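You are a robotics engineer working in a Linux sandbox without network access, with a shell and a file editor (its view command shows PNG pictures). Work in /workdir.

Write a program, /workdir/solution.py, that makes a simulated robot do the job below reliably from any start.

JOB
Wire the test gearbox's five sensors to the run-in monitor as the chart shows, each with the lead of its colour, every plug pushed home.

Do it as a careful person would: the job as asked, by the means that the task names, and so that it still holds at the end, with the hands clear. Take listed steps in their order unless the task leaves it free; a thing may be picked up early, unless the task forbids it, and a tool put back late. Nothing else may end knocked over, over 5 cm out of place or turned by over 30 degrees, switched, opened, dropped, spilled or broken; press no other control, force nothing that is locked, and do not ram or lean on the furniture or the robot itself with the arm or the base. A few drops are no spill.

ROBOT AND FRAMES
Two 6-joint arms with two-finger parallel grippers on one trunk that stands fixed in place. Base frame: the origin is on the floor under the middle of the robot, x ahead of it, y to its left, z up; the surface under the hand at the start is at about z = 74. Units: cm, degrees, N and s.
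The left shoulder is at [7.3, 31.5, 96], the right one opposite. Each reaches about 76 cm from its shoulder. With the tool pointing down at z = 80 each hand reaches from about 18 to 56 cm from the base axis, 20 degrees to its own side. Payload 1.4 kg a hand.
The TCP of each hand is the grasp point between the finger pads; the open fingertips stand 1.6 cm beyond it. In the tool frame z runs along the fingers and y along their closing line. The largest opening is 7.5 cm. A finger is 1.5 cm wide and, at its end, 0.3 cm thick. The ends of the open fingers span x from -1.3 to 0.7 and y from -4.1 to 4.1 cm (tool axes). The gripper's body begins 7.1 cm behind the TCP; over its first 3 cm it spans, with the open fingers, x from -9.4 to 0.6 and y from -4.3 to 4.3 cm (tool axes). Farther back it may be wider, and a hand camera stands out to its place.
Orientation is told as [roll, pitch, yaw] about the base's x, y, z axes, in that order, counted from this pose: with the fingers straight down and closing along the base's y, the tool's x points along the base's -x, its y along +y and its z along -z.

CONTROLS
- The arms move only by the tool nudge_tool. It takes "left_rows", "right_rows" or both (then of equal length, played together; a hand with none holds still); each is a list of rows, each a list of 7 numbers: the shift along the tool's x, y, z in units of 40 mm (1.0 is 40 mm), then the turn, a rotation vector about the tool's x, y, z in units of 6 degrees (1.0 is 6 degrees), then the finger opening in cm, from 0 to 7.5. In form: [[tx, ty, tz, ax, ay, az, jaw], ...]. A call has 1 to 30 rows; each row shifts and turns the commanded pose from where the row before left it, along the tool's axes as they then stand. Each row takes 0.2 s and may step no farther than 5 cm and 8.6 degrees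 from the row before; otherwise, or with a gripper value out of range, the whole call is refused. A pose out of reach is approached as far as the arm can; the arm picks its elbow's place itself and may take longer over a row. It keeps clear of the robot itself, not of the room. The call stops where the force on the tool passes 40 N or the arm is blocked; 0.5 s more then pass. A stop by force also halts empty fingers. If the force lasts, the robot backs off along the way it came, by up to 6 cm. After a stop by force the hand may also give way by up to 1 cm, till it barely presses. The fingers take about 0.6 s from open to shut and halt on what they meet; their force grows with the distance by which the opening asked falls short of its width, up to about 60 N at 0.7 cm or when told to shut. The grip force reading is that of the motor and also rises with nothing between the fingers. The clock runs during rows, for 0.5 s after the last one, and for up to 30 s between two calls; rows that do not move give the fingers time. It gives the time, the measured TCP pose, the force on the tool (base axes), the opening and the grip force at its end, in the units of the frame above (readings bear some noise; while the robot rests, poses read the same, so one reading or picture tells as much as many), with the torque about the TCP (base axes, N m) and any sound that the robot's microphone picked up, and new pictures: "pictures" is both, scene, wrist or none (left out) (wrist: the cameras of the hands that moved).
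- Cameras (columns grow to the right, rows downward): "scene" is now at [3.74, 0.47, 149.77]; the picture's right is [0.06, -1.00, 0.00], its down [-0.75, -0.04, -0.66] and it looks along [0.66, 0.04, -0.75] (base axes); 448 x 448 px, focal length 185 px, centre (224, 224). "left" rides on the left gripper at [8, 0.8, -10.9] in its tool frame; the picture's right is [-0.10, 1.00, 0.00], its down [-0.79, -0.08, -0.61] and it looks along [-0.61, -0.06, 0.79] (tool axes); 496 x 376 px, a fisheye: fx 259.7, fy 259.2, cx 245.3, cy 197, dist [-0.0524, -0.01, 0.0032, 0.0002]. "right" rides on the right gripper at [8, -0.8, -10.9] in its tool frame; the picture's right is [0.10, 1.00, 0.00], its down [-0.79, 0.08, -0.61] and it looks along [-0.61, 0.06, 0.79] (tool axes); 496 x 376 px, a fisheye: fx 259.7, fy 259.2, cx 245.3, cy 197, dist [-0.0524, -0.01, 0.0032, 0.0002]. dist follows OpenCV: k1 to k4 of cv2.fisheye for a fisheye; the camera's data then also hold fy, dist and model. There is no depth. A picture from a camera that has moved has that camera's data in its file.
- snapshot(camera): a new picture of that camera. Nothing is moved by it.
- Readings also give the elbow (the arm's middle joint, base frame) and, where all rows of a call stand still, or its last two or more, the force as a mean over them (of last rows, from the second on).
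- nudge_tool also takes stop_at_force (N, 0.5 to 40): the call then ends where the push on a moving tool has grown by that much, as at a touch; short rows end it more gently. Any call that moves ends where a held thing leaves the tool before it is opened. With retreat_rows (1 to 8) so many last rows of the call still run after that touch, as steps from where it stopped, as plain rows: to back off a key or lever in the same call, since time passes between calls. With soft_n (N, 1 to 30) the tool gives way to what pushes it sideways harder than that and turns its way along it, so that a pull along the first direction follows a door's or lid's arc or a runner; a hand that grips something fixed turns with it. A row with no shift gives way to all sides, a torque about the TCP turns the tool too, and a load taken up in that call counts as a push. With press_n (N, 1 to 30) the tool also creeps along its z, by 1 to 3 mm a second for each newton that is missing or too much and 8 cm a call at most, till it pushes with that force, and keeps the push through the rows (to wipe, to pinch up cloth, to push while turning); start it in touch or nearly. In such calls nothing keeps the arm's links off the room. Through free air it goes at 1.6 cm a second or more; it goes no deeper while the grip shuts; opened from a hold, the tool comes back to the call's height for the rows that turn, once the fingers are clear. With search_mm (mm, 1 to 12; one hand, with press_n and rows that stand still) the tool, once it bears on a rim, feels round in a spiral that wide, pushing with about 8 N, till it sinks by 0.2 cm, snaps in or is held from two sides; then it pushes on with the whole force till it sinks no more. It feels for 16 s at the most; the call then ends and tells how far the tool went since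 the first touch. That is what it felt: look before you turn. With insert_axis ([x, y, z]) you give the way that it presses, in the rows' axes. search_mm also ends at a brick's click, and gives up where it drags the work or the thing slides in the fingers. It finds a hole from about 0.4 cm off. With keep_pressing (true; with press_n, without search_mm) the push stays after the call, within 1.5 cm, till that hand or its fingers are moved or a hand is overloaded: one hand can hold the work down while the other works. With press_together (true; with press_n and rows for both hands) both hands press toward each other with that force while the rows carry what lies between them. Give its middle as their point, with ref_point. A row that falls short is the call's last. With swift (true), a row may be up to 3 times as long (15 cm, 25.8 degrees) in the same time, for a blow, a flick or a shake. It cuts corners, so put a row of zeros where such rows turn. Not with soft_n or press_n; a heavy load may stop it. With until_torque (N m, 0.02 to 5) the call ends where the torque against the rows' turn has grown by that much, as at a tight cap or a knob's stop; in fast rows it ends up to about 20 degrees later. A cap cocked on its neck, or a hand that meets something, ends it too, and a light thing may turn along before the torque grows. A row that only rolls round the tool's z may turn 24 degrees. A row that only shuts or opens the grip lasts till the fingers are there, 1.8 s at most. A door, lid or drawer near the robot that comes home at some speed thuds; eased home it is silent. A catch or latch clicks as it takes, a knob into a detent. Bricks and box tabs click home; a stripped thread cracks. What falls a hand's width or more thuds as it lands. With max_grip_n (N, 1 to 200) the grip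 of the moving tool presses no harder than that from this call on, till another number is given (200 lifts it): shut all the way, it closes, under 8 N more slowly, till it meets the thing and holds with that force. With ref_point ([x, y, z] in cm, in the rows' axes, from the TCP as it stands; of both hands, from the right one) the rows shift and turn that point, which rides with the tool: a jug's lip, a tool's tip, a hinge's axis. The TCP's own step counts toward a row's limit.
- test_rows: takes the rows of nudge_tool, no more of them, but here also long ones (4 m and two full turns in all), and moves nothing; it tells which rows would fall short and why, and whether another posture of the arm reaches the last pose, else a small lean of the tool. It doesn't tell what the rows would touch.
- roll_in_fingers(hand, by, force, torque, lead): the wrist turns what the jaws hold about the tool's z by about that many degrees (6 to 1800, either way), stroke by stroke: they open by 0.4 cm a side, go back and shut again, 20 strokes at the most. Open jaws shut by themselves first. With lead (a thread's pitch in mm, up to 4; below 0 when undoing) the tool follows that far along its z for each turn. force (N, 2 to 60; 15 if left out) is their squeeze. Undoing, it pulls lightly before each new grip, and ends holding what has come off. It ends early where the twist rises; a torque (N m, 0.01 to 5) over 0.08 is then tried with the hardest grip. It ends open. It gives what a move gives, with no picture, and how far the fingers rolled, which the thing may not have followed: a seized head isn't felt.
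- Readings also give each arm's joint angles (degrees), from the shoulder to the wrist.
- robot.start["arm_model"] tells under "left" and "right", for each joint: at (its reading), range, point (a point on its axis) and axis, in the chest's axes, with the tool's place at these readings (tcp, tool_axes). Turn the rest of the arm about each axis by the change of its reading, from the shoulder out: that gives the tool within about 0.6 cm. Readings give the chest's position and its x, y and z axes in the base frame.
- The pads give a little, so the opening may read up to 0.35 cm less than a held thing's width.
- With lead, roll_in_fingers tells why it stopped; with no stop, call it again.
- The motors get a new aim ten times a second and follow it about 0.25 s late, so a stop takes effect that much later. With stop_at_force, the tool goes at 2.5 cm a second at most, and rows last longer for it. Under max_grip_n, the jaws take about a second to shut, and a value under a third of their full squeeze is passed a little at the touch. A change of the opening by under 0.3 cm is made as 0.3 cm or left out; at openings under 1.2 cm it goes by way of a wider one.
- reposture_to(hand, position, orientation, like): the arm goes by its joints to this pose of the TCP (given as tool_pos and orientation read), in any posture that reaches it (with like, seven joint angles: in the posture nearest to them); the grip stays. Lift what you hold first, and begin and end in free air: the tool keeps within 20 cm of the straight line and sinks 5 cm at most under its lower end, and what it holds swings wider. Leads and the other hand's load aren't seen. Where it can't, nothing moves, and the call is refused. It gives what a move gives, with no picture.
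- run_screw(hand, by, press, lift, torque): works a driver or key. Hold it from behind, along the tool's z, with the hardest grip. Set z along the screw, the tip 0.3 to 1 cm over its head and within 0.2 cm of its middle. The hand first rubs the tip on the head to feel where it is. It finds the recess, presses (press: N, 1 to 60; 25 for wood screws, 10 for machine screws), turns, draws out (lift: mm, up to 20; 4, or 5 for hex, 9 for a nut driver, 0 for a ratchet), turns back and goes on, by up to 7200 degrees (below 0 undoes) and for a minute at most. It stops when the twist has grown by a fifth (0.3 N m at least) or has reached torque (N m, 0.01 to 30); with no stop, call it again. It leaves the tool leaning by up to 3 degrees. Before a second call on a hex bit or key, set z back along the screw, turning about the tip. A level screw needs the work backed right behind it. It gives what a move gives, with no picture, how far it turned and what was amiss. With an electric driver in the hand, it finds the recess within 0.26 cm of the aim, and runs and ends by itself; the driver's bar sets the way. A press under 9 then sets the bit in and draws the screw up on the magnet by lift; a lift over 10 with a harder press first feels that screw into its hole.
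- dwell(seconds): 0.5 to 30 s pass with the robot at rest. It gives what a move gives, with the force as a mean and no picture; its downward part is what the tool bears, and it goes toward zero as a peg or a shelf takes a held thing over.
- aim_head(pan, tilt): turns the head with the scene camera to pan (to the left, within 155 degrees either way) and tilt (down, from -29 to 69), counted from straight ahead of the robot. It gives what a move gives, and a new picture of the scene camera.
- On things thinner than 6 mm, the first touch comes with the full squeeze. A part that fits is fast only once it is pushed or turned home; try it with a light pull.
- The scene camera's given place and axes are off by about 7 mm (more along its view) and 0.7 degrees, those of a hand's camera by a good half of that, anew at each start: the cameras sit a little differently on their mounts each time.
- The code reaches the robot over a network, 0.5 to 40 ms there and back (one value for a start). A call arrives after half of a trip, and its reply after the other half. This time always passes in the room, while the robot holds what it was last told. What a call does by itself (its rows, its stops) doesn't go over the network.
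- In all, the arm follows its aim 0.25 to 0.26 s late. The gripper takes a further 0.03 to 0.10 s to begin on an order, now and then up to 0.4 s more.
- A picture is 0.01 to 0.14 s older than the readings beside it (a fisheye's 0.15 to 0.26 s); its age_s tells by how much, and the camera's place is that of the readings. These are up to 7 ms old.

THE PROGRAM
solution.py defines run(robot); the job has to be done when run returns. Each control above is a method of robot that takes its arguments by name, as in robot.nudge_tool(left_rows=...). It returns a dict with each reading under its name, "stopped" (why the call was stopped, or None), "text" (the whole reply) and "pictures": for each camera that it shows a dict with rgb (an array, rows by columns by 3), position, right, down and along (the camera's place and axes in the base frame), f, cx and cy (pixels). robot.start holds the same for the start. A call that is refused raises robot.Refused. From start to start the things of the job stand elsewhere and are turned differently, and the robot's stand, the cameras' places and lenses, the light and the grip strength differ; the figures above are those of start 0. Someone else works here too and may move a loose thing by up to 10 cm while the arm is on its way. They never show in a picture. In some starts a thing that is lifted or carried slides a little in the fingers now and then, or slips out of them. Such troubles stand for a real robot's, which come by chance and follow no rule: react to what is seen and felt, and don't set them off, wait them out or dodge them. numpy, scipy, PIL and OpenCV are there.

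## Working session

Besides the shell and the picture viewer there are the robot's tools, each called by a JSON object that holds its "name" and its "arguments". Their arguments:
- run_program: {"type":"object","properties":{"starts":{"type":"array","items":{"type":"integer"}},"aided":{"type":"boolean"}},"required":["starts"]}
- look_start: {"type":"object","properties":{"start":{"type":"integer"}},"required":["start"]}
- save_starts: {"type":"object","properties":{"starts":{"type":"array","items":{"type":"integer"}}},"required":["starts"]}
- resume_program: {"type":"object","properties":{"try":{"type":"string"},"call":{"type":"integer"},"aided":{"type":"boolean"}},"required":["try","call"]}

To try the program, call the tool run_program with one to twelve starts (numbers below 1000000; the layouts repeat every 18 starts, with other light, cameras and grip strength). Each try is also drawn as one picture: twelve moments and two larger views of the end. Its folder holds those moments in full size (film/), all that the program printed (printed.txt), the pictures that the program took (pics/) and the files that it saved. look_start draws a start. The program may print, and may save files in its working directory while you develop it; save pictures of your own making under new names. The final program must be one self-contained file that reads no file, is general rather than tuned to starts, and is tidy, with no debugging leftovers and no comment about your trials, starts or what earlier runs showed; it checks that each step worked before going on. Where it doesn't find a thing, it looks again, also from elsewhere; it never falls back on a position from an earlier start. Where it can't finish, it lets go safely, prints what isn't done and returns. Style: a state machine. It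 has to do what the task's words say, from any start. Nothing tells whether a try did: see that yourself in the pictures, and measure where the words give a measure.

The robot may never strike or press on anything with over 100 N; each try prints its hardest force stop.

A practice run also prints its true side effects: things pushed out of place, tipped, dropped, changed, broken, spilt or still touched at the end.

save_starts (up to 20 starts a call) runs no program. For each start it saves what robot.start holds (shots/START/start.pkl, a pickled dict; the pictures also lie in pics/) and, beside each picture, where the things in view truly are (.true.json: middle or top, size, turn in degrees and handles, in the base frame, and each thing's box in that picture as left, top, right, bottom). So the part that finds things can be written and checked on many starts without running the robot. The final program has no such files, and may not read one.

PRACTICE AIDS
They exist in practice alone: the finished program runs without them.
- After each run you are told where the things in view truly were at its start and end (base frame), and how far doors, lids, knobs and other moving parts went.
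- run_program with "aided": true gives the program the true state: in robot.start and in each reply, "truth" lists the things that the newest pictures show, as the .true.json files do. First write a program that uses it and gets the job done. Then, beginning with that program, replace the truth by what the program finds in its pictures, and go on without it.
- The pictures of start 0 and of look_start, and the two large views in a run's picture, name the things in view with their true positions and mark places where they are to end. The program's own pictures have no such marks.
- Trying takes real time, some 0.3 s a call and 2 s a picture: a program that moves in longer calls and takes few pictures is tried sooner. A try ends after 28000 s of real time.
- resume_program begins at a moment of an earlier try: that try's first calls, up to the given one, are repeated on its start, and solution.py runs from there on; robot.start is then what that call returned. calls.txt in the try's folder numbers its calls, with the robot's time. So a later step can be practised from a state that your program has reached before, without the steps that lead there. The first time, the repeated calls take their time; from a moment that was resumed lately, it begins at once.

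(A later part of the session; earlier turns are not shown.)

```bash
cd /workdir; wc -l src/*; cat src/g_job.py
```

```text
    7 src/0_head.txt
  188 src/a_geom.py
  371 src/b_arm.py
  132 src/c_stand.py
  228 src/d_plugs.py
  191 src/e_bench.py
   89 src/f_chart.py
  645 src/g_job.py
    6 src/h_run.py
 1857 total


# ---------------------------------------------------------------- the job

MOUTH = PLUG_COLLAR - PLUG_TIP
PATIENCE = 14
HEAD_VIEWS = ((5.0, 60.0), (14.0, 54.0), (0.0, 50.0), (-12.0, 45.0), (25.0, 50.0), (-30.0, 40.0), (0.0, 35.0))
CALIBRATION_VIEWS = ((-10, 16, 13, 55, 0), (-8, 2, 10, 55, 0), (-10, 20, 14, 55, -40), (-12, 8, 14, 50, 20), (-8, 26, 10, 55, 0))
SIGHTINGS = ((0.3, -1.0), (0.7, -1.3), (0.3, -1.9))
PECKS = ((0.0, 0.0), (0.0, 0.0), (0.0, 6.0), (0.0, -6.0), (0.3, 0.0), (-0.3, 0.0), (0.0, 11.0), (0.0, -11.0))
PUSHES = (12.0, 15.0, 17.0, 19.0, 21.0, 23.0)
JAWS = (2.9, 2.2, 3.7)


class Job:
    """A state machine: each state is a method that does one step, checks it and names the next state."""

    def __init__(self, robot):
        self.robot = robot
        self.calibration = Calibration()
        self.arms = []
        self.arms += [Arm(robot, hand, self.calibration, self.arms) for hand in HANDS]
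        self.bench = Bench(self.calibration)
        self.chart = {}
        self.efforts = dict.fromkeys((*COLOURS, None), 0)
        self.tried = []
        self.colour = None
        self.socket = None
        self.placings = 0
        self.pushes = dict.fromkeys(range(10), 0)
        self.snapped = set()
        self.home = set()
        self.inspected = set()
        self.state = "read_chart"

    def step(self):
        try:
            self.state = getattr(self, self.state)()
        except (Setback, self.robot.Refused) as trouble:
            print(f"{self.colour or 'setting up'}, {self.state}: {trouble}")
            self.efforts[self.colour] += 1
            self.state = "finish" if self.efforts[self.colour] > (2 * PATIENCE if self.colour else 3) else "recover"

    def attempt(self, action, *arguments):
        try:
            action(*arguments)
        except (Setback, self.robot.Refused) as trouble:
            print(f"finishing: {trouble}")

    def log(self, *words):
        pass

    # -- moving about

    def use(self, arm):
        """Make this arm the working one, with the other out of its way."""
        if arm is not self.arm:
            self.rest()
        self.arm = arm
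        if arm.astray:
            arm.take_over(arm.reading)

    def travel(self, goal, jaw=None, step=4.0):
        """Take the hand to a pose by the lowest way that keeps clear of everything."""
        arm = self.arm

        def gap(angles):
            return min(self.bench.clearance(arm, angles), arm.platform_gap(angles) + 1.0)

        for height, back in ((10.0, 0.0), (10.0, 5.0), (16.0, 2.0), (20.0, 0.0), (26.0, 0.0), (26.0, 8.0), (7.0, 2.0)):
            ends = arm.tool(), goal
            vias = [shifted(pose, [-back, 0, max(0.0, BENCH_Z + height - pose[2, 3])]) for pose in ends]
            vias = [via for via, end in zip(vias, ends) if separation(via, end)[0] > 1.0 and arm.reaches(via)]
            path = arm.route([*vias, goal], step)
            least = min(1.5, gap(arm.angles()) - 0.3, gap(path[-1]) - 0.3)
            if all(gap(angles) > least for angles in path):
                return arm.follow(path, jaw)
        raise Setback("no clear way for the hand")

    def rest(self):
        self.travel(self.arm.facing([28.0, self.arm.side * 44.0, BENCH_Z + 22.0], 20.0))

    def let_go(self, jaw=3.4):
        """Open the fingers and lift them clear."""
        arm = self.arm
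        arm.release(jaw)
        tool = arm.tool()
        arm.move(shifted(tool, [0, 0, 2.5]), shifted(tool, [0, 0, 6.0]), step=2.0)

    def set_down(self, y, yaw):
        """Set the held plug down in front of the stand, as near to this y and yaw as there is room."""
        arm = self.arm
        y = arm.side * np.clip(arm.side * y, -16.0, 48.0)
        for shift, share in itertools.product((0.0, 6.0, 12.0), (1.0, 0.7, 0.4, 0.0)):
            place = np.array([self.bench.stand[0, 3] - 11.0, y + shift * np.sign(arm.side * 25.0 - y), BENCH_Z + 3.5])
            pose = arm.facing(place, self.tilt, share * np.clip(wrap(yaw - arm.bearing(place)), -70.0, 70.0))
            if all(self.bench.room(arm, each, 30.0) > 0.5 for each in (pose, hover_pose(pose))):
                self.travel(pose, step=3.0)
                self.let_go(4.0)
                self.bench.loose[self.colour][1:] = [pose]
                self.log("set down")
                return
        raise Setback("no place to set the plug down")

    # -- keeping track of the leads

    def survey(self, x, y, colours):
        """Look down at a stretch of the bench; gives the plugs of these colours that are seen."""
        arm, place = self.arm, apply(self.bench.stand, [x, y, 0.0])
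        poses = [watching(tool_pose(place, tilt), 30.0) for tilt in (10.0, 20.0)]
        poses += [watching(arm.facing(place, tilt), 26.0 + 0.2 * tilt) for tilt in (15.0, 25.0, 35.0, 45.0)]
        for pose in poses:
            if self.bench.room(arm, pose, 30.0) > 1.0:
                self.travel(pose, jaw=1.5)
                found = self.bench.note(Sight(arm.look()), colours)
                self.log("survey", x, y, found)
                return found
        return {colour: [] for colour in colours}

    def merge(self, colour, plugs):
        old = [p for p in self.bench.loose[colour] if all(separation(p, q)[0] > 2.6 for q in plugs)]
        self.bench.loose[colour] = (plugs + old)[:2]

    def open_sockets(self, colour):
        return [socket for socket in self.chart[colour] if socket not in self.bench.filled]

    def seated_socket(self):
        return next(socket for socket in self.chart[self.colour] if socket in self.bench.filled)

    def wirers(self, sockets):
        """The arms that reach all of these sockets."""
        return [arm for arm in self.arms if all(self.bench.plan_roll(arm, socket) is not None for socket in sockets)]

    def nearest_wirer(self, socket):
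        return min(self.wirers([socket]), key=lambda arm: -arm.side * (SOCKET_Y[socket] - 4.0))

    def errands(self, colour, carrier):
        """For a lead with both ends loose: who could take the second plug, with the socket for the first."""
        first, second = self.chart[colour]
        return [(taker, socket) for socket, other in ((first, second), (second, first))
                for taker in self.wirers([other]) if carrier in self.wirers([socket])]

    def failures(self, plug, *way):
        """How often taking this plug in this way has come to nothing."""
        return sum(separation(plug, old)[0] < 3.0 for old, old_way in self.tried if old_way == way)

    def grip_options(self, wirers):
        """The ways to take a loose plug of the current lead, each with its cost first."""
        bench = self.bench
        for plug, arm, forward, tilt in itertools.product(bench.loose[self.colour], self.arms, (True, False),
                                                          (GRIP_TILT, FETCH_TILT)):
            mismatch = bench.plan_grip(arm, plug, forward, bend=32.0, tilt=tilt)
            if mismatch is not None:
                cost = abs(mismatch) / 12.0 + bench.clutter(self.colour, plug, 2.5, 2.0) + 2.0 * (arm is not self.arm)
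                cost += max(0.0, 3.0 - bench.room(arm, grip_pose(plug, forward, mismatch, tilt))) / 2.0
                cost += 45.0 if tilt == FETCH_TILT else 10.0 * (not forward) + 20.0 * (arm not in wirers)
                yield cost + 7.0 * self.failures(plug, arm, forward, tilt), plug, arm, forward, tilt

    # -- at a socket

    def held_in_socket(self):
        """The held plug's pose in the frame of a plug that is home."""
        return inverse(self.bench.seated_pose(self.socket)) @ self.arm.tool() @ self.held

    def depth(self):
        """How far the held plug is beyond home."""
        return self.held_in_socket()[0, 3]

    def stray(self):
        """How far the held plug's axis passes from the middle of the hole (y and z)."""
        plug = self.held_in_socket()
        return apply(plug, [min(PLUG_TIP, PLUG_COLLAR - plug[0, 3]), 0, 0])[1:]

    def in_line(self, depth, twist=0.0):
        """The tool's pose with the held plug in line with its socket."""
        return self.bench.seated_pose(self.socket, depth, self.roll + twist) @ inverse(self.held)

    def press(self, depths, forces=0.0, twists=0.0, aside=(0.0, 0.0), across=(0.0, 0.0)):
        """Go through these depths in line with the socket, or `aside` of it, with forces along and `across` it."""
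        arm, path, loads = self.arm, [], []
        angles = arm.angles()
        for depth, twist, y, z, *force in np.broadcast(depths, twists, *np.transpose(aside), forces, *np.transpose(across)):
            angles = arm.chain.solve(shifted(self.in_line(depth, twist), [0, y, z]), angles, exact=False)
            path.append(angles)
            loads.append(arm.strain(angles, self.held[:3, 3], self.bench.stand[:3, :3] @ force))
        arm.follow(path, loads=loads)

    def pulse(self, force):
        """Push once with this force, twisting and rocking the plug.

        The hand's aim starts behind the plug and catches up, for one that runs ahead wedges the pin.
        """
        rows = np.arange(20)
        full = np.interp(rows, [0, 3, 16, 19], [0.0, 1.0, 1.0, 0.0])
        depths = np.minimum(self.depth() + np.interp(rows, [3, 16, 19], [-0.5, 0.8, 0.4]), 0.1)
        twists = -self.arm.side * 5.0 * full * (1.0 - np.cos(1.15 * rows))
        rocking = full[:, None] * np.c_[2.5 * np.sin(0.8 * rows), 0.5 + 1.5 * np.cos(0.8 * rows)]
        self.press(depths, 3.5 + (force - 3.5) * full, twists, across=rocking)
        self.log("pushed", force, self.depth(), self.stray(), self.arm.force, self.arm.sounds)

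    def stroke(self, depth, aside):
        """Come forward to this depth with a short run-up; the joints repeat such a stroke closely."""
        start = depth - 1.1
        back = np.linspace(self.depth(), start, int(abs(self.depth() - start) / 0.6) + 2)[1:]
        self.press([*back, *np.linspace(start, depth, 4)], aside=aside)

    def rehearse(self, short, depth, target):
        """Try a stroke in free air, then make it with its error allowed for; gives the offset that this took."""
        self.stroke(short, target)
        self.log("rehearsed", self.depth() - MOUTH, self.stray())
        aside = 2.0 * target - self.stray()
        self.stroke(depth, aside)
        return aside

    def draw_back(self):
        """Draw the pin back from its socket, in ever harder tugs; tells whether it came."""
        rows = np.arange(10)
        for force in (3.0, 8.0, 13.0, 16.0, 19.0, 22.0, 25.0):
            self.press(np.interp(rows, [1, 9], [self.depth(), MOUTH - 2.0]), np.interp(rows, [0, 2, 3, 6], [0.0, -force, -force, 0.0]),
                       -self.arm.side * np.interp(rows, [0, 3, 6], [0.0, 7.0, 0.0]))
            self.log("drawn", force, self.depth() - MOUTH)
            if self.depth() < MOUTH - 0.7:
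                self.snapped.discard(self.socket)
                self.arm.heard("pop")
                return True
        return False

    def shed(self):
        """Dip the pin, back off and rise, so that a lead that lies across it slides off."""
        arm, poses = self.arm, []
        for back, rise, dip in ((3.0, 0.5, 25.0), (6.0, 2.0, 40.0), (6.0, 10.0, 40.0), (4.0, 10.0, 20.0), (3.0, 7.0, 0.0)):
            plug = nudged(self.bench.seated_pose(self.socket, MOUTH - back), [0, 0, rise, 0, dip, 0])
            poses.append(plug @ frame(axes=rot([self.roll, 0, 0])) @ inverse(self.held))
        poses = [pose for pose in poses if self.bench.room(arm, pose) > 0.3]
        if poses:
            arm.move(*poses, step=2.5)

    def look_at_held(self, slide):
        """Correct the calibration by the open holes, and see how the plug sits in the fingers; gives the holes."""
        arm = self.arm
        view = arm.look()
        holes = register(arm, view, 1.0, 1, self.bench.empty_sockets())
        tool = arm.tool()
        plug, _, share = trace_plug(Sight(view), self.colour, tool @ self.held, spread(slide, 0.06, 0.3, 0.7, 7.0, 0.7))
        change = inverse(tool @ self.held) @ plug
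        if share > 0.45:
            self.held = inverse(tool) @ plug
        self.log("held", holes, arm.width, share, change[:3, 3], rotvec(change[:3, :3])[1], self.depth() - MOUTH, self.stray())
        return holes

    def over_socket(self):
        self.roll = self.bench.plan_roll(self.arm, self.socket)
        return shifted(self.bench.seated_pose(self.socket, 0.0, self.roll) @ inverse(HELD_FORWARD), [-2.0, 0, 8.0])

    def look_at_socket(self):
        """How far beyond home the plug in the current socket is, seen from above; raises if it is not there."""
        arm, bench, socket = self.arm, self.bench, self.socket
        self.home.discard(socket)
        view = arm.look()
        holes = register(arm, view, 1.0, 1, bench.empty_sockets())
        sight, doubt = Sight(view), 1.0 if holes else 2.5
        plug, _, share = trace_plug(sight, self.colour, bench.seated_pose(socket, -0.4, self.roll / 2),
                                    spread(0.8, 0.12 * doubt, 0.06 * doubt, 15.0, 1.0, 1.0))
        depth = (inverse(bench.seated_pose(socket)) @ plug)[0, 3]
        self.log("seat", socket, holes, depth, share, sight.cover(self.colour, plug))
        if share < 0.5 and sight.cover(self.colour, plug) < 0.5:
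            del bench.filled[socket]
            self.snapped.discard(socket)
            bench.loose[self.colour].insert(0, bench.seated_pose(socket, -8.0))
            raise Setback("the plug is not in its socket")
        return depth

    def is_home(self, depth):
        """A plug is home if it looks so; one that was heard to snap in is given the benefit of the doubt."""
        if any([arm.heard("pop") for arm in self.arms]):
            self.snapped.clear()
        if depth > (-0.8 if self.socket in self.snapped else -0.15 - 0.1 * self.pushes[self.socket]):
            self.home.add(self.socket)
        return self.socket in self.home

    def grip_seated(self):
        """Take hold of the plug in the current socket."""
        self.use(self.nearest_wirer(self.socket))
        arm = self.arm
        self.held, self.forward, self.ready, self.tilt = HELD_FORWARD, True, True, GRIP_TILT
        self.travel(self.over_socket(), jaw=3.2)
        depth = self.look_at_socket()
        grip = self.in_line(depth)
        arm.move(shifted(grip, [-0.3, 0, 2.5]), grip, step=1.5)
        arm.settle(grip, slack=(0.2, 0.12, 0.12), lean=1.5, tries=3)
        self.held = between_fingers(arm.tool(), self.bench.seated_pose(self.socket, depth))
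        if not arm.shut():
            raise Setback("the fingers did not get the plug")

    # -- states

    def read_chart(self):
        """With the arms out of the way, find the chart's board, which also places the stand, and read it."""
< truncated lines 311-355 >
...               options.append(((plan[0] if plan else 50.0) - 100.0 * passes + 20.0 * (not plugs)
                                + 200.0 * (self.efforts[colour] >= PATIENCE // 2), colour))
        if not options:
            return "inspect"
        self.colour, self.placings = min(options)[1], 0
        self.inspected.clear()
        self.log("lead", self.colour, options)
        return "find_plug"

    def find_plug(self):
        """Look for the lead's loose plugs, first where they should be, and choose one and a grip for it."""
        colour, bench = self.colour, self.bench
        sockets = self.open_sockets(colour)
        if not sockets or self.efforts[colour] >= PATIENCE:
            return "choose_lead"
        wirers = self.wirers(sockets)
        expected = [plug[:3, 3] for plug in bench.loose[colour]]
        likely = [np.clip(bench.local(place)[:2], [-11.0, -46.0], [4.0, 56.0]) for place in expected]
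        others = [(-10.0, y) for y in np.arange(-44.0, 53.0, 16.0)] + [(x, y) for x in (4.0, 16.0) for y in (50.0, -40.0)]
        middle = likely[0][1] if likely else SOCKET_Y[sockets[0]]
        bench.loose[colour], options = [], []
        for index, (x, y) in enumerate(likely + sorted(others, key=lambda place: abs(place[1] - middle) + 1.5 * place[0])):
            self.use(self.arm if y * self.arm.side > -14.0 else self.arms[self.arm.side > 0])
            self.merge(colour, self.survey(x, y, [colour])[colour])
            options = sorted(self.grip_options(wirers), key=lambda option: option[0])
            if len(bench.loose[colour]) >= len(sockets) or options and (options[0][0] < 18.0 or index + 1 >= len(likely)):
                break
        if options:
            _, self.plug, arm, self.forward, self.tilt = options[0]
            self.ready = self.forward and arm in wirers and self.tilt == GRIP_TILT
            partners = [plug[:3, 3] for plug in bench.loose[colour] if plug is not self.plug]
            partners += [place for place in expected if np.linalg.norm(place - self.plug[:3, 3]) > 3.0][-1:]
            self.partner = (partners + [np.array([30.0, self.plug[1, 3], PLUG_Z])])[0]
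            if len(sockets) == 2 or self.ready or self.placings < 2:
                self.use(arm)
                return "take_plug"
        if len(sockets) == 1:
            self.socket = self.seated_socket()
            self.efforts[colour] += 1
            return "unplug"
        self.efforts[colour] += PATIENCE // 2
        return "choose_lead"

    def take_plug(self):
        """Look at the plug from above and from between the fingers, and grip it."""
        arm, colour, plug, forward, tilt = self.arm, self.colour, self.plug, self.forward, self.tilt
        self.bench.loose[colour] = [plug, frame(self.partner)][:len(self.open_sockets(colour))]
        jaw = JAWS[self.failures(plug, arm, forward, tilt) % len(JAWS)]
        self.tried.append((plug, (arm, forward, tilt)))

        def plan():
            mismatch = self.bench.plan_grip(arm, plug, forward, 30.0, tilt=tilt)
            if mismatch is None:
                raise Setback("the plug cannot be gripped as it lies")
            return mismatch

        for _ in range(3):
            mismatch = plan()
            self.travel(hover_pose(grip_pose(plug, forward, mismatch, tilt)), jaw=jaw + 0.04 * abs(mismatch))
            sight = Sight(arm.look())
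            fit, _, seen = sight.plug_near(colour, plug[:3, 3], heading_of(plug) + np.arange(-24, 25, 12), 2.5)
            self.log("hover", seen, fit, mismatch, forward, tilt, arm.hand)
            distance, angle = separation(seen, plug)
            if fit < 0.42 or angle > 90.0:
                raise Setback("the plug does not lie as it was seen")
            plug = seen
            if distance < 1.5 and angle < 15.0:
                break
        ray = np.r_[apply(inverse(plug), sight.view.pose[:3, 3]), 0, 0, 0]
        doubt = spread(0.4, 0.3, 0.3, 4.0, 6.0, 5.0) + np.outer(ray, ray) / (ray @ ray)
        plug, doubt, share = trace_plug(sight, colour, plug, doubt)
        self.log("above", plug, np.degrees(np.arcsin(-plug[2, 0])), share)
        mismatch = plan()
        grip = grip_pose(plug, forward, mismatch, tilt)
        arm.move(shifted(grip, [0, 0, 3.0]), shifted(grip, [0, 0, 1.1]), jaw=jaw + 0.04 * abs(mismatch), step=1.5)
        closer, _, share = trace_plug(Sight(arm.look()), colour, plug, doubt + spread(0.15, 0.15, 0.15, 1.0, 1.0, 1.0))
        self.log("low", closer, np.degrees(np.arcsin(-closer[2, 0])), share)
        if share > 0.35:
            plug = closer
        grip = grip_pose(plug, forward, mismatch, tilt)
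        arm.move(grip)
        arm.settle(grip, slack=(0.22, 0.22, 0.14), lean=2.5, tries=2)
        self.held = between_fingers(arm.tool(), plug)
        self.log("gripping", arm.tool()[:3, 3] - grip[:3, 3], arm.force)
        if not arm.shut():
            raise Setback(f"the fingers shut to {arm.width} cm, so not on the plug alone")
        self.log("gripped", arm.width, forward, self.ready)
        self.tried.pop()
        self.misses = 0
        if tilt == FETCH_TILT:
            return "fetch"
        if len(self.open_sockets(colour)) == 2:
            return "lay_out"
        self.socket = self.open_sockets(colour)[0]
        return "aim" if self.ready else "put_down"

    def fetch(self):
        """Shift a plug that can only be gripped from above toward the open bench before the stand."""
        arm, bench = self.arm, self.bench
        self.efforts[self.colour] += 1
        tool = arm.tool()
        way = np.array([bench.stand[0, 3] - 10.0, arm.side * np.clip(arm.side * tool[1, 3], 0.0, 48.0), 0.0])
        way = (way - tool[:3, 3]) * [1, 1, 0]
        pose = shifted(tool, way * min(1.0, 7.0 / np.linalg.norm(way)) + [0, 0, 0.7])
        arm.move(shifted(tool, [0, 0, 2.5]), shifted(pose, [0, 0, 2.0]), pose, step=1.5)
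        bench.loose[self.colour][0] = arm.tool() @ self.held
        self.let_go()
        self.log("set down")
        return "find_plug"

    def lay_out(self):
        """Lift the lead till its other plug dangles, and lay that where it can be gripped forward."""
        arm, colour, forward, bench = self.arm, self.colour, self.forward, self.bench
        if self.ready:
            errands = self.errands(colour, arm)
        else:
            errands = [(taker, None) for taker in self.wirers(self.chart[colour])]
            self.efforts[colour] += 1
        plan = bench.plan_laying(colour, arm, errands)
        if plan is None:
            raise Setback("no place to lay the lead out")
        _, spot, self.socket = plan
        self.log("spot", spot, self.socket, plan[0])
        tool = arm.tool()
        x = np.clip(self.partner[0], 39.0, 46.0) if self.partner[0] > 31.0 else 28.0
        over = np.array([x, arm.side * np.clip(arm.side * self.partner[1], 2.0, 54.0), 0])
        while not arm.reaches(hang_pose(arm, over, forward)):
            over += 0.1 * (np.array([42.0, arm.side * 15.0, 0]) - over)
        between = (over + tool[:3, 3]) / 2
        bench.loose[colour] = [frame(over), spot]
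        bench.leads[colour][:] = 0.0
        self.travel(arm.facing([*between[:2], BENCH_Z + 36.0], 55.0))
        arm.move(hang_pose(arm, over, forward))
        self.log("hung")
        bench.loose[colour].reverse()
        arm.move(hang_pose(arm, apply(spot, [4.0, 0, 0]), forward), step=2.0)
        self.log("over spot")
        arm.move(*[hang_pose(arm, apply(spot, [-along, 0, 0]), forward, lower)
                   for along, lower in ((-3.0, 4.0), (2.0, 9.0), (9.0, 15.0), (21.0, 27.0))], step=2.5)
        self.log("laid")
        self.placings = 0
        if self.ready:
            del bench.loose[colour][1:]
            return "aim"
        way = np.sign(spot[1, 0])
        self.set_down(spot[1, 3] - way * (LEAD_SPAN + 1.0), way * 90.0 + 180.0 * forward)
        return "find_plug"

    def put_down(self):
        """Set the held plug down so that it can be gripped afresh."""
        arm, colour = self.arm, self.colour
        self.placings += 1
        self.efforts[colour] += 1
        sockets, plug = self.open_sockets(colour), None
        if len(sockets) == 1 and self.tilt == GRIP_TILT:
            plug = self.bench.plan_placing(colour, arm, self.forward, self.wirers(sockets), self.seated_socket())
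        self.log("placing", plug)
        if plug is None:
            self.set_down(arm.tool()[1, 3], 0.0)
            return "find_plug"
        pose = shifted(grip_pose(plug, self.forward), [0, 0, 0.5])
        self.travel(hover_pose(pose), step=3.0)
        arm.move(pose, step=2.0)
        self.bench.loose[colour] = [plug]
        self.let_go()
        self.log("set down")
        return "find_plug"

    def aim(self):
        """Bring the pin just below its socket, and see the hole and how the plug sits in the fingers."""
        arm = self.arm
        if self.misses >= len(PECKS):
            raise Setback("the pin does not find its hole")
        if self.misses:
            self.held = self.sighted
        if self.misses == 4:
            self.shed()
        if self.misses in (0, 4):
            self.roll = self.bench.plan_roll(arm, self.socket)
            self.travel(shifted(self.in_line(MOUTH - 4.0), [0, 0, -1.0]), step=3.0)
        for offset in SIGHTINGS:
            self.rehearse(MOUTH - 2.2, MOUTH - 2.2, rot([self.roll, 0, 0])[1:, 1:] @ np.multiply(offset, [arm.side, 1.0]))
            before = self.stray()
            holes = self.look_at_held(0.1 if self.misses else 0.4)
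            if min(self.bench.room(arm, self.in_line(depth)) for depth in (0.0, MOUTH - 1.0)) < 0.1:
                raise Setback("the plug sits askew in the fingers")
            if self.socket in holes and np.linalg.norm(self.stray() - before) < 0.7:
                break
            if not holes:
                self.calibration.doubt(arm.hand)
        return "enter"

    def enter(self):
        """Set the pin on the face just above the hole; pressed on, it slides down and in."""
        beside, dip = PECKS[self.misses]
        self.sighted, self.held = self.held, nudged(self.held, [0, 0, 0, 0, dip, 0])
        aside = self.rehearse(MOUTH - 0.9, MOUTH + 0.2, np.array([beside, 0.4]))
        self.misses += 1
        self.log("at mouth", self.depth() - MOUTH, self.stray(), self.arm.force)
        rows = np.arange(10)
        self.press(MOUTH + np.interp(rows, [0, 9], [0.3, 1.3]), aside=aside + np.outer(0.2 * np.sin(1.4 * rows), [1.0, 0.0]))
        self.log("entered", self.depth() - MOUTH, self.stray(), self.arm.force)
        self.arm.heard("snap")
        return "push" if np.linalg.norm(self.stray()) < 0.8 or not self.draw_back() else "aim"

    def push(self):
        """Push the plug in pulses, harder each time, till it snaps home."""
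        arm, socket = self.arm, self.socket
        try:
            for force in PUSHES:
                self.pulse(force)
                if "snap" in arm.sounds:
                    break
                missed = self.depth() < MOUTH + 0.06 * force - 0.2 or np.linalg.norm(self.stray()) > 1.0
                if missed and self.draw_back():
                    return "aim"
            self.press(min(self.depth(), 0.0), [1.0, 0.0])
        except Setback as trouble:
            print(f"{self.colour}, push: {trouble}")
        self.pushes[socket] += 1
        if arm.heard("snap"):
            self.snapped.add(socket)
        elif self.pushes[socket] % 2 == 0 and self.depth() < -0.3 and arm.holding and self.draw_back():
            self.bench.filled.pop(socket, None)
            self.use(arm)
            self.shed()
            self.misses = 0
            return "aim"
        return "check_seat"

    def check_seat(self):
        """Let go of the plug and see that it is home."""
        arm = self.arm
        arm.release()
        self.bench.filled[self.socket] = self.colour
        if not self.open_sockets(self.colour):
            self.bench.loose[self.colour] = []
        arm.move(shifted(arm.tool(), [-0.5, 0, 2.5]), self.over_socket(), step=2.0)
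        self.use(arm)
        return "find_plug" if self.is_home(self.look_at_socket()) or self.pushes[self.socket] > 4 else "push_again"

    def push_again(self):
        self.grip_seated()
        self.arm.heard("snap")
        self.misses, self.sighted = 1, self.held
        return "push"

    def unplug(self):
        """Draw the seated plug out again, to lay the lead out anew."""
        self.grip_seated()
        if not self.draw_back():
            self.arm.release()
            raise Setback("the plug does not come out")
        del self.bench.filled[self.socket]
        self.partner = ([plug[:3, 3] for plug in self.bench.loose[self.colour]] + [np.array([30.0, self.arm.tool()[1, 3], PLUG_Z])])[0]
        self.misses = self.pushes[self.socket] = 0
        return "lay_out"

    def recover(self):
        """After a setback: get the hand clear and its command in step, and take up the lead again."""
        arm = self.arm
        if self.colour is None:
            return "read_chart"
        if not arm.holding:
            arm.release(max(arm.jaw, 2.9))
        elif self.socket is not None and self.depth() > MOUTH - 1.0 and np.linalg.norm(self.stray()) < 2.0:
            if not self.draw_back():
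                return "push"
        tool = arm.tool()
        rise = shifted(tool, [0, 0, max(0.5, BENCH_Z + 11.0 - tool[2, 3])])
        poses = [pose for pose in (shifted(rise, [-1.5, 0, 0]), rise, shifted(rise, [2.0, 0, 0])) if arm.reaches(pose)]
        if poses:
            arm.move(poses[0], step=3.0)
        self.use(arm)
        return "put_down" if arm.holding else "find_plug"

    def inspect(self):
        """Look at every plug once more; one that is not home is taken up again."""
        for socket in sorted(set(self.bench.filled) - self.inspected)[::int(self.arm.side)]:
            self.socket, self.colour = socket, self.bench.filled[socket]
            self.inspected.add(socket)
            self.use(self.nearest_wirer(socket))
            self.travel(self.over_socket(), jaw=3.2)
            if not self.is_home(self.look_at_socket()) and self.pushes[socket] <= 4:
                return "push_again"
        return "finish"

    def finish(self):
        """Let go of anything held, take the hands clear and tell what is not done."""
        arm = self.arm
        if arm.holding:
            self.attempt(self.set_down, arm.tool()[1, 3], 0.0)
        if arm.holding or arm.tool()[2, 3] < BENCH_Z + 9.0:
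            self.attempt(self.let_go)
        if self.colour:
            self.attempt(self.rest)
        undone = [] if self.chart else ["the chart was not read, so nothing is wired"]
        for colour, sockets in self.chart.items():
            undone += [f"the {colour} lead is not home in {SOCKET_NAMES[socket]}" for socket in sockets if socket not in self.home]
        print("Not done: " + "; ".join(undone) if undone else "All five leads are wired as the chart shows.")
        return None
```

```bash
cd /workdir; sed -n 305,360p src/g_job.py; cat src/e_bench.py
```

```text
            if len(sightings) >= 2:
                place, board = (np.mean(part, axis=0) for part in zip(*sightings))
                chart, certainty = read_board(board)
                self.log("chart", chart, certainty, [place for place, _ in sightings])
                if certainty > 0.15:
                    self.chart = chart
                    self.calibration.restart(place)
                    return "calibrate"
        raise Setback("the chart cannot be read")

    def calibrate(self):
        """Show each hand's camera the sockets from several sides, and its own fingertips; then look for the leads."""
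        for arm in self.arms:
            self.arm, seen, stand = arm, 0, self.bench.stand
            for x, y, z, tilt, yaw in CALIBRATION_VIEWS:
                arm.move(tool_pose(apply(stand, [x, 2.0 + arm.side * y, z]), tilt, arm.side * yaw))
                seen += bool(register(arm, arm.look(), 1.0 if seen else 4.5, 3 if seen else 5))
            if seen < 3:
                raise Setback("the sockets are not seen")
            for y in (22.0, 12.0, 30.0):
                arm.move(tool_pose(apply(stand, [-14.0, 2.0 + arm.side * y, 10.0])))
                if register_fingers(arm, arm.look()):
                    break
            self.log("calibrated", arm.hand, seen, y, self.calibration.values[-3:])
            for y in ((36.0, 54.0) if arm.side > 0 else (-24.0, -42.0)):
                for colour, plugs in self.survey(-9.0, y, COLOURS).items():
                    self.merge(colour, plugs)
            self.rest()
        return "choose_lead"

    def choose_lead(self):
        """Next comes a lead that has to change hands, else the one with the best place to lay it out."""
        options = []
        for colour in COLOURS:
            sockets, plugs = self.open_sockets(colour), self.bench.loose[colour]
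            if sockets and self.efforts[colour] < PATIENCE:
                arm = min(self.wirers(sockets), key=lambda arm: -arm.side * sum(plug[1, 3] for plug in plugs))
                plan = self.bench.plan_laying(colour, arm, self.errands(colour, arm))
                passes = bool(plugs) and plugs[0][1, 3] * arm.side < -10.0
                options.append(((plan[0] if plan else 50.0) - 100.0 * passes + 20.0 * (not plugs)
                                + 200.0 * (self.efforts[colour] >= PATIENCE // 2), colour))
        if not options:
            return "inspect"
        self.colour, self.placings = min(options)[1], 0
        self.inspected.clear()
        self.log("lead", self.colour, options)
        return "find_plug"

    def find_plug(self):
        """Look for the lead's loose plugs, first where they should be, and choose one and a grip for it."""
        colour, bench = self.colour, self.bench
        sockets = self.open_sockets(colour)
        if not sockets or self.efforts[colour] >= PATIENCE:
            return "choose_lead"
        wirers = self.wirers(sockets)
        expected = [plug[:3, 3] for plug in bench.loose[colour]]


# ---------------------------------------------------------------- what lies where, and where the hand fits

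GRIP_TILT = 45.0
FETCH_TILT = 5.0
YAW_RANGE = 100.0
LEAD_SPAN = 53.0


def grip_pose(plug, forward, mismatch=0.0, tilt=GRIP_TILT):
    """The tool's pose on a lying plug, with the pin away from the hand (forward) or toward it."""
    droop = np.clip(-np.degrees(np.arcsin(plug[2, 0])), -8.0, 14.0) if forward else 0.0
    place = level_pose(plug[:3, 3], heading_of(plug) + mismatch + (0.0 if forward else 180.0))
    offset = [0.0, 0, 1.15] if tilt < GRIP_TILT else [-1.0 if forward else -0.2, 0, 1.0]
    return nudged(place, [0, 0, 0, 0, droop, 0]) @ tool_pose(offset, tilt)


def between_fingers(tool, plug):
    """A plug's pose in the tool frame once the fingers have squared it."""
    local = inverse(tool) @ plug
    axis = local[:3, 0] * [1, 0, 1] / np.hypot(local[0, 0], local[2, 0])
    return frame(local[:3, 3] * [1, 0, 1], np.c_[axis, [0, 1, 0], np.cross(axis, [0, 1, 0])])


def hover_pose(grip):
    return shifted(grip, [0, 0, 7.0])


def watching(pose, distance):
    """The tool's pose, with the same axes, whose camera has this pose's place in clear view below the fingers."""
    return pose @ frame(-(np.array([8.0, 0, -10.9]) + distance * rot([0, -17.0, 0])[:, 2]))


def hang_pose(arm, place, forward, lower=0.0):
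    """The tool's pose when the far plug of the lead that it holds dangles over `place`, or `lower` cm below that."""
    height = (70.0 if forward else 63.0) - lower
    tilt = np.interp(height, [25.0, 45.0, 63.0, 71.0], [45.0, 68.0, 100.0, 118.0])
    offset = rot([0, 0, arm.bearing(place)]) @ [1.5 if forward else -6.0, 0, 0]
    return arm.facing([place[0] + offset[0], place[1] + offset[1], BENCH_Z + height], tilt)


HELD_FORWARD = inverse(grip_pose(np.eye(4), True))


class Bench:
    """The loose plugs as last seen, the filled sockets, and a map of the leads on the bench."""

    CELL = 0.5

    def __init__(self, calibration):
        self.calibration = calibration
        self.loose = {colour: [] for colour in COLOURS}
        self.filled = {}
        width, height = ((BENCH_HIGH - BENCH_LOW) / self.CELL).astype(int)
        self.cells = grid([*BENCH_LOW, 0.4], [self.CELL, 0, 0], [0, self.CELL, 0], width, height)
        self.leads = {colour: np.zeros((height, width), np.float32) for colour in COLOURS}

    @property
    def stand(self):
        return self.calibration.stand()

    def local(self, point):
        return apply(inverse(self.stand), point)

    def empty_sockets(self):
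        return [socket for socket in range(10) if socket not in self.filled]

    def seated_pose(self, socket, depth=0.0, roll=0.0):
        """A plug in line with a socket, `depth` cm beyond home."""
        return self.stand @ frame([depth - PLUG_COLLAR, SOCKET_Y[socket], SOCKET_HEIGHT], rot([roll, 0, 0]))

    def solids(self):
        plugs = [box_points([-4.5, SOCKET_Y[socket] - 0.9, 4.1], [0, SOCKET_Y[socket] + 0.9, 5.9])
                 for socket in self.filled]
        return [MONITOR, SENSOR_ROW, GEARBOX, *plugs]

    def clearance(self, arm, angles):
        """The distance of the hand and the wrist's motors from the nearest solid thing."""
        tool, joints, _ = arm.chain.linkage(angles)
        points = self.local(np.vstack([joints[3:5], apply(tool, HAND_POINTS)]))
        radii = np.r_[5.0, 7.5, np.zeros(len(HAND_POINTS))]
        return min((box_distance(box, points) - radii).min() for box in [WALL, *self.solids()])

    def room(self, arm, pose, bend=17.0):
        """The clearance at a tool pose; below zero also where it is out of reach."""
        angles = arm.easy_posture(pose, bend=bend)
        return -1.0 if angles is None else self.clearance(arm, angles)

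    def note(self, sight, colours):
        """Take in what a view shows of the leads; gives the loose plugs of these colours that it shows."""
        for box in self.solids():
            sight.hide(apply(self.stand, box))
        points = apply(self.stand, self.cells)
        rays = points - sight.view.pose[:3, 3]
        distance = np.linalg.norm(rays, axis=-1)
        near = (distance < 42.0) & (-rays[..., 2] > 0.45 * distance)
        for colour in COLOURS:
            own, shown = sight.from_above(points, colour)
            self.leads[colour] = np.where(near & (shown > 0.8), own, self.leads[colour])
        return {colour: [pose for fit, _, pose in sight.plugs(colour, self.stand) if fit > 0.58][:2]
                for colour in colours}

    def clutter(self, colour, pose, along, across):
        """The area (square cm) of other leads within a soft-edged patch round a pose."""
        others = sum(self.leads[other] for other in COLOURS if other != colour)
        local = apply(inverse(pose) @ self.stand, self.cells[others > 0.05])
        weight = np.exp(-(local[:, 0] / along) ** 4 - (local[:, 1] / across) ** 2)
        return (weight * others[others > 0.05]).sum() * self.CELL ** 2

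    def plan_grip(self, arm, plug, forward, most=24.0, bend=17.0, tilt=GRIP_TILT):
        """How far the tool is to be turned against a plug to take it; None if it cannot be taken so."""
        for mismatch in sorted(np.arange(-most, most + 1, 6.0), key=abs):
            grip = grip_pose(plug, forward, mismatch, tilt)
            turn = wrap(heading_of(grip) + 180.0 - arm.bearing(grip[:3, 3]))
            if abs(turn) <= YAW_RANGE and all(self.room(arm, pose, bend) > 0.3 for pose in (grip, hover_pose(grip))):
                return mismatch
        return None

    def plan_roll(self, arm, socket):
        """How far a plug is to be rolled for the arm to push it into a socket; None if it is out of reach."""
        for roll in -arm.side * np.array([0.0, 10.0, 20.0, 30.0]):
            home, before = (self.seated_pose(socket, depth, roll) @ inverse(HELD_FORWARD) for depth in (0.0, -7.0))
            if arm.reaches(home, before, margin=4.0, bend=52.0 if abs(roll) < 30.0 else 40.0):
                return roll
        return None

    def spots(self, colour):
        """Places for a loose plug whose lead runs along the stand's front, each with a cost for what is in the way."""
        others = [plug[:3, 3] + along * plug[:3, 0] for other in COLOURS if other != colour
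                  for plug in self.loose[other] for along in (0.0, 2.5)] + [np.zeros(3)]
        for x, y, way in itertools.product((-12.5, -10.0, -7.0, -3.0, 1.0, 5.0), np.arange(-48.0, 57.0, 2.0), (1.0, -1.0)):
            beside = y > 44.0 + max(x, 0.0) if way > 0 else y < -34.0 - max(x, 0.0)
            if x > -10.0 and not beside:
                continue
            spot = self.stand @ level_pose([x, y, PLUG_HALF[2]], np.degrees(np.arctan2(22.0 * way, x + 13.0)))
            cost = 0.15 * self.clutter(colour, spot @ frame([-1.0, 0, 0]), 7.0, 4.5)
            cost += 0.8 * np.exp(-np.sum((apply(inverse(spot), others) / [6.5, 4.5, 9.0]) ** 2, axis=1)).sum()
            cost += 0.3 * (x < -11.0) + max(0.0, spot[1, 3] - 53.0, -45.0 - spot[1, 3]) / 3.0
            cost += sum(3.0 * np.exp(-((way * (y - SOCKET_Y[socket]) + 5.0) / 13.0) ** 4) for socket in self.filled)
            yield cost, spot, way

    def slack(self, spot, way, y):
        """The lead that is left over between a spot and a place before the stand; below zero where there is none."""
        x, spot_y = self.local(spot[:3, 3])[:2]
        span = way * (spot_y - y)
        return LEAD_SPAN - span - 0.4 * max(0.0, x + 6.0) if span > 10.0 else -1.0

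    @staticmethod
    def swing_cost(taker, plug, slack):
        """The more slack its lead has, the more a plug may swing out of the range in which it can be taken."""
        spare = YAW_RANGE + 8.0 - abs(wrap(heading_of(plug) - taker.bearing(plug[:3, 3])))
        return 2.0 * ((14.0 + 2.0 * slack) / max(spare, 1.0)) ** 2

    def plan_laying(self, colour, carrier, errands):
        """Where to lay a dangling plug.

        Each errand names an arm that could take it from there, and the socket that the carrier goes on
        to, or None.  Gives the cost, the plug's pose and the socket; None if there is no such place.
        """
        options = []
        for (cost, spot, way), (taker, socket) in itertools.product(self.spots(colour), errands):
            if socket is not None:
                slack = self.slack(spot, way, SOCKET_Y[socket])
            else:
                end = self.local([0, carrier.side * (-16.0 if way == carrier.side else 46.0), 0])[1]
                slack = max(0.0, self.slack(spot, way, end)) if way * (self.local(spot[:3, 3])[1] - end) > 10.0 else -1.0
            if slack >= 0.0:
                options.append((cost + self.swing_cost(taker, spot, slack), spot, socket, taker))
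        for cost, spot, socket, taker in sorted(options, key=lambda option: option[0])[:200]:
            if (carrier.reaches(hang_pose(carrier, apply(spot, [4.0, 0, 0]), socket is not None))
                    and all(self.plan_grip(taker, shifted(spot, offset), True, 6.0, 50.0) is not None
                            for offset in ([2.0, 0, 0], 5.0 * spot[:3, 0]))):
                return cost, spot, socket
        return None

    def plan_placing(self, colour, carrier, forward, takers, socket):
        """Where to set down by hand the free plug of a lead that is seated in `socket`; None if there is no place."""
        options = []
        for cost, spot, way in self.spots(colour):
            slack = self.slack(spot, way, SOCKET_Y[socket])
            for turn, taker in itertools.product(np.arange(-45.0, 46.0, 7.5) if slack >= 0.0 else [], takers):
                plug = spot @ frame(axes=rot([0, 0, turn]))
                if abs(wrap(heading_of(plug) + 180.0 * (not forward) - carrier.bearing(plug[:3, 3]))) < YAW_RANGE:
                    swing = self.swing_cost(taker, spot, slack) + self.swing_cost(taker, plug, slack)
                    options.append((cost + (turn / 45.0) ** 2 + swing / 2.0, plug, taker))
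        for _, plug, taker in sorted(options, key=lambda option: option[0])[:300]:
            if (self.plan_grip(carrier, plug, forward, 0.0) is not None
                    and self.plan_grip(taker, plug, True, 12.0, 40.0) is not None):
                return plug
        return None
```

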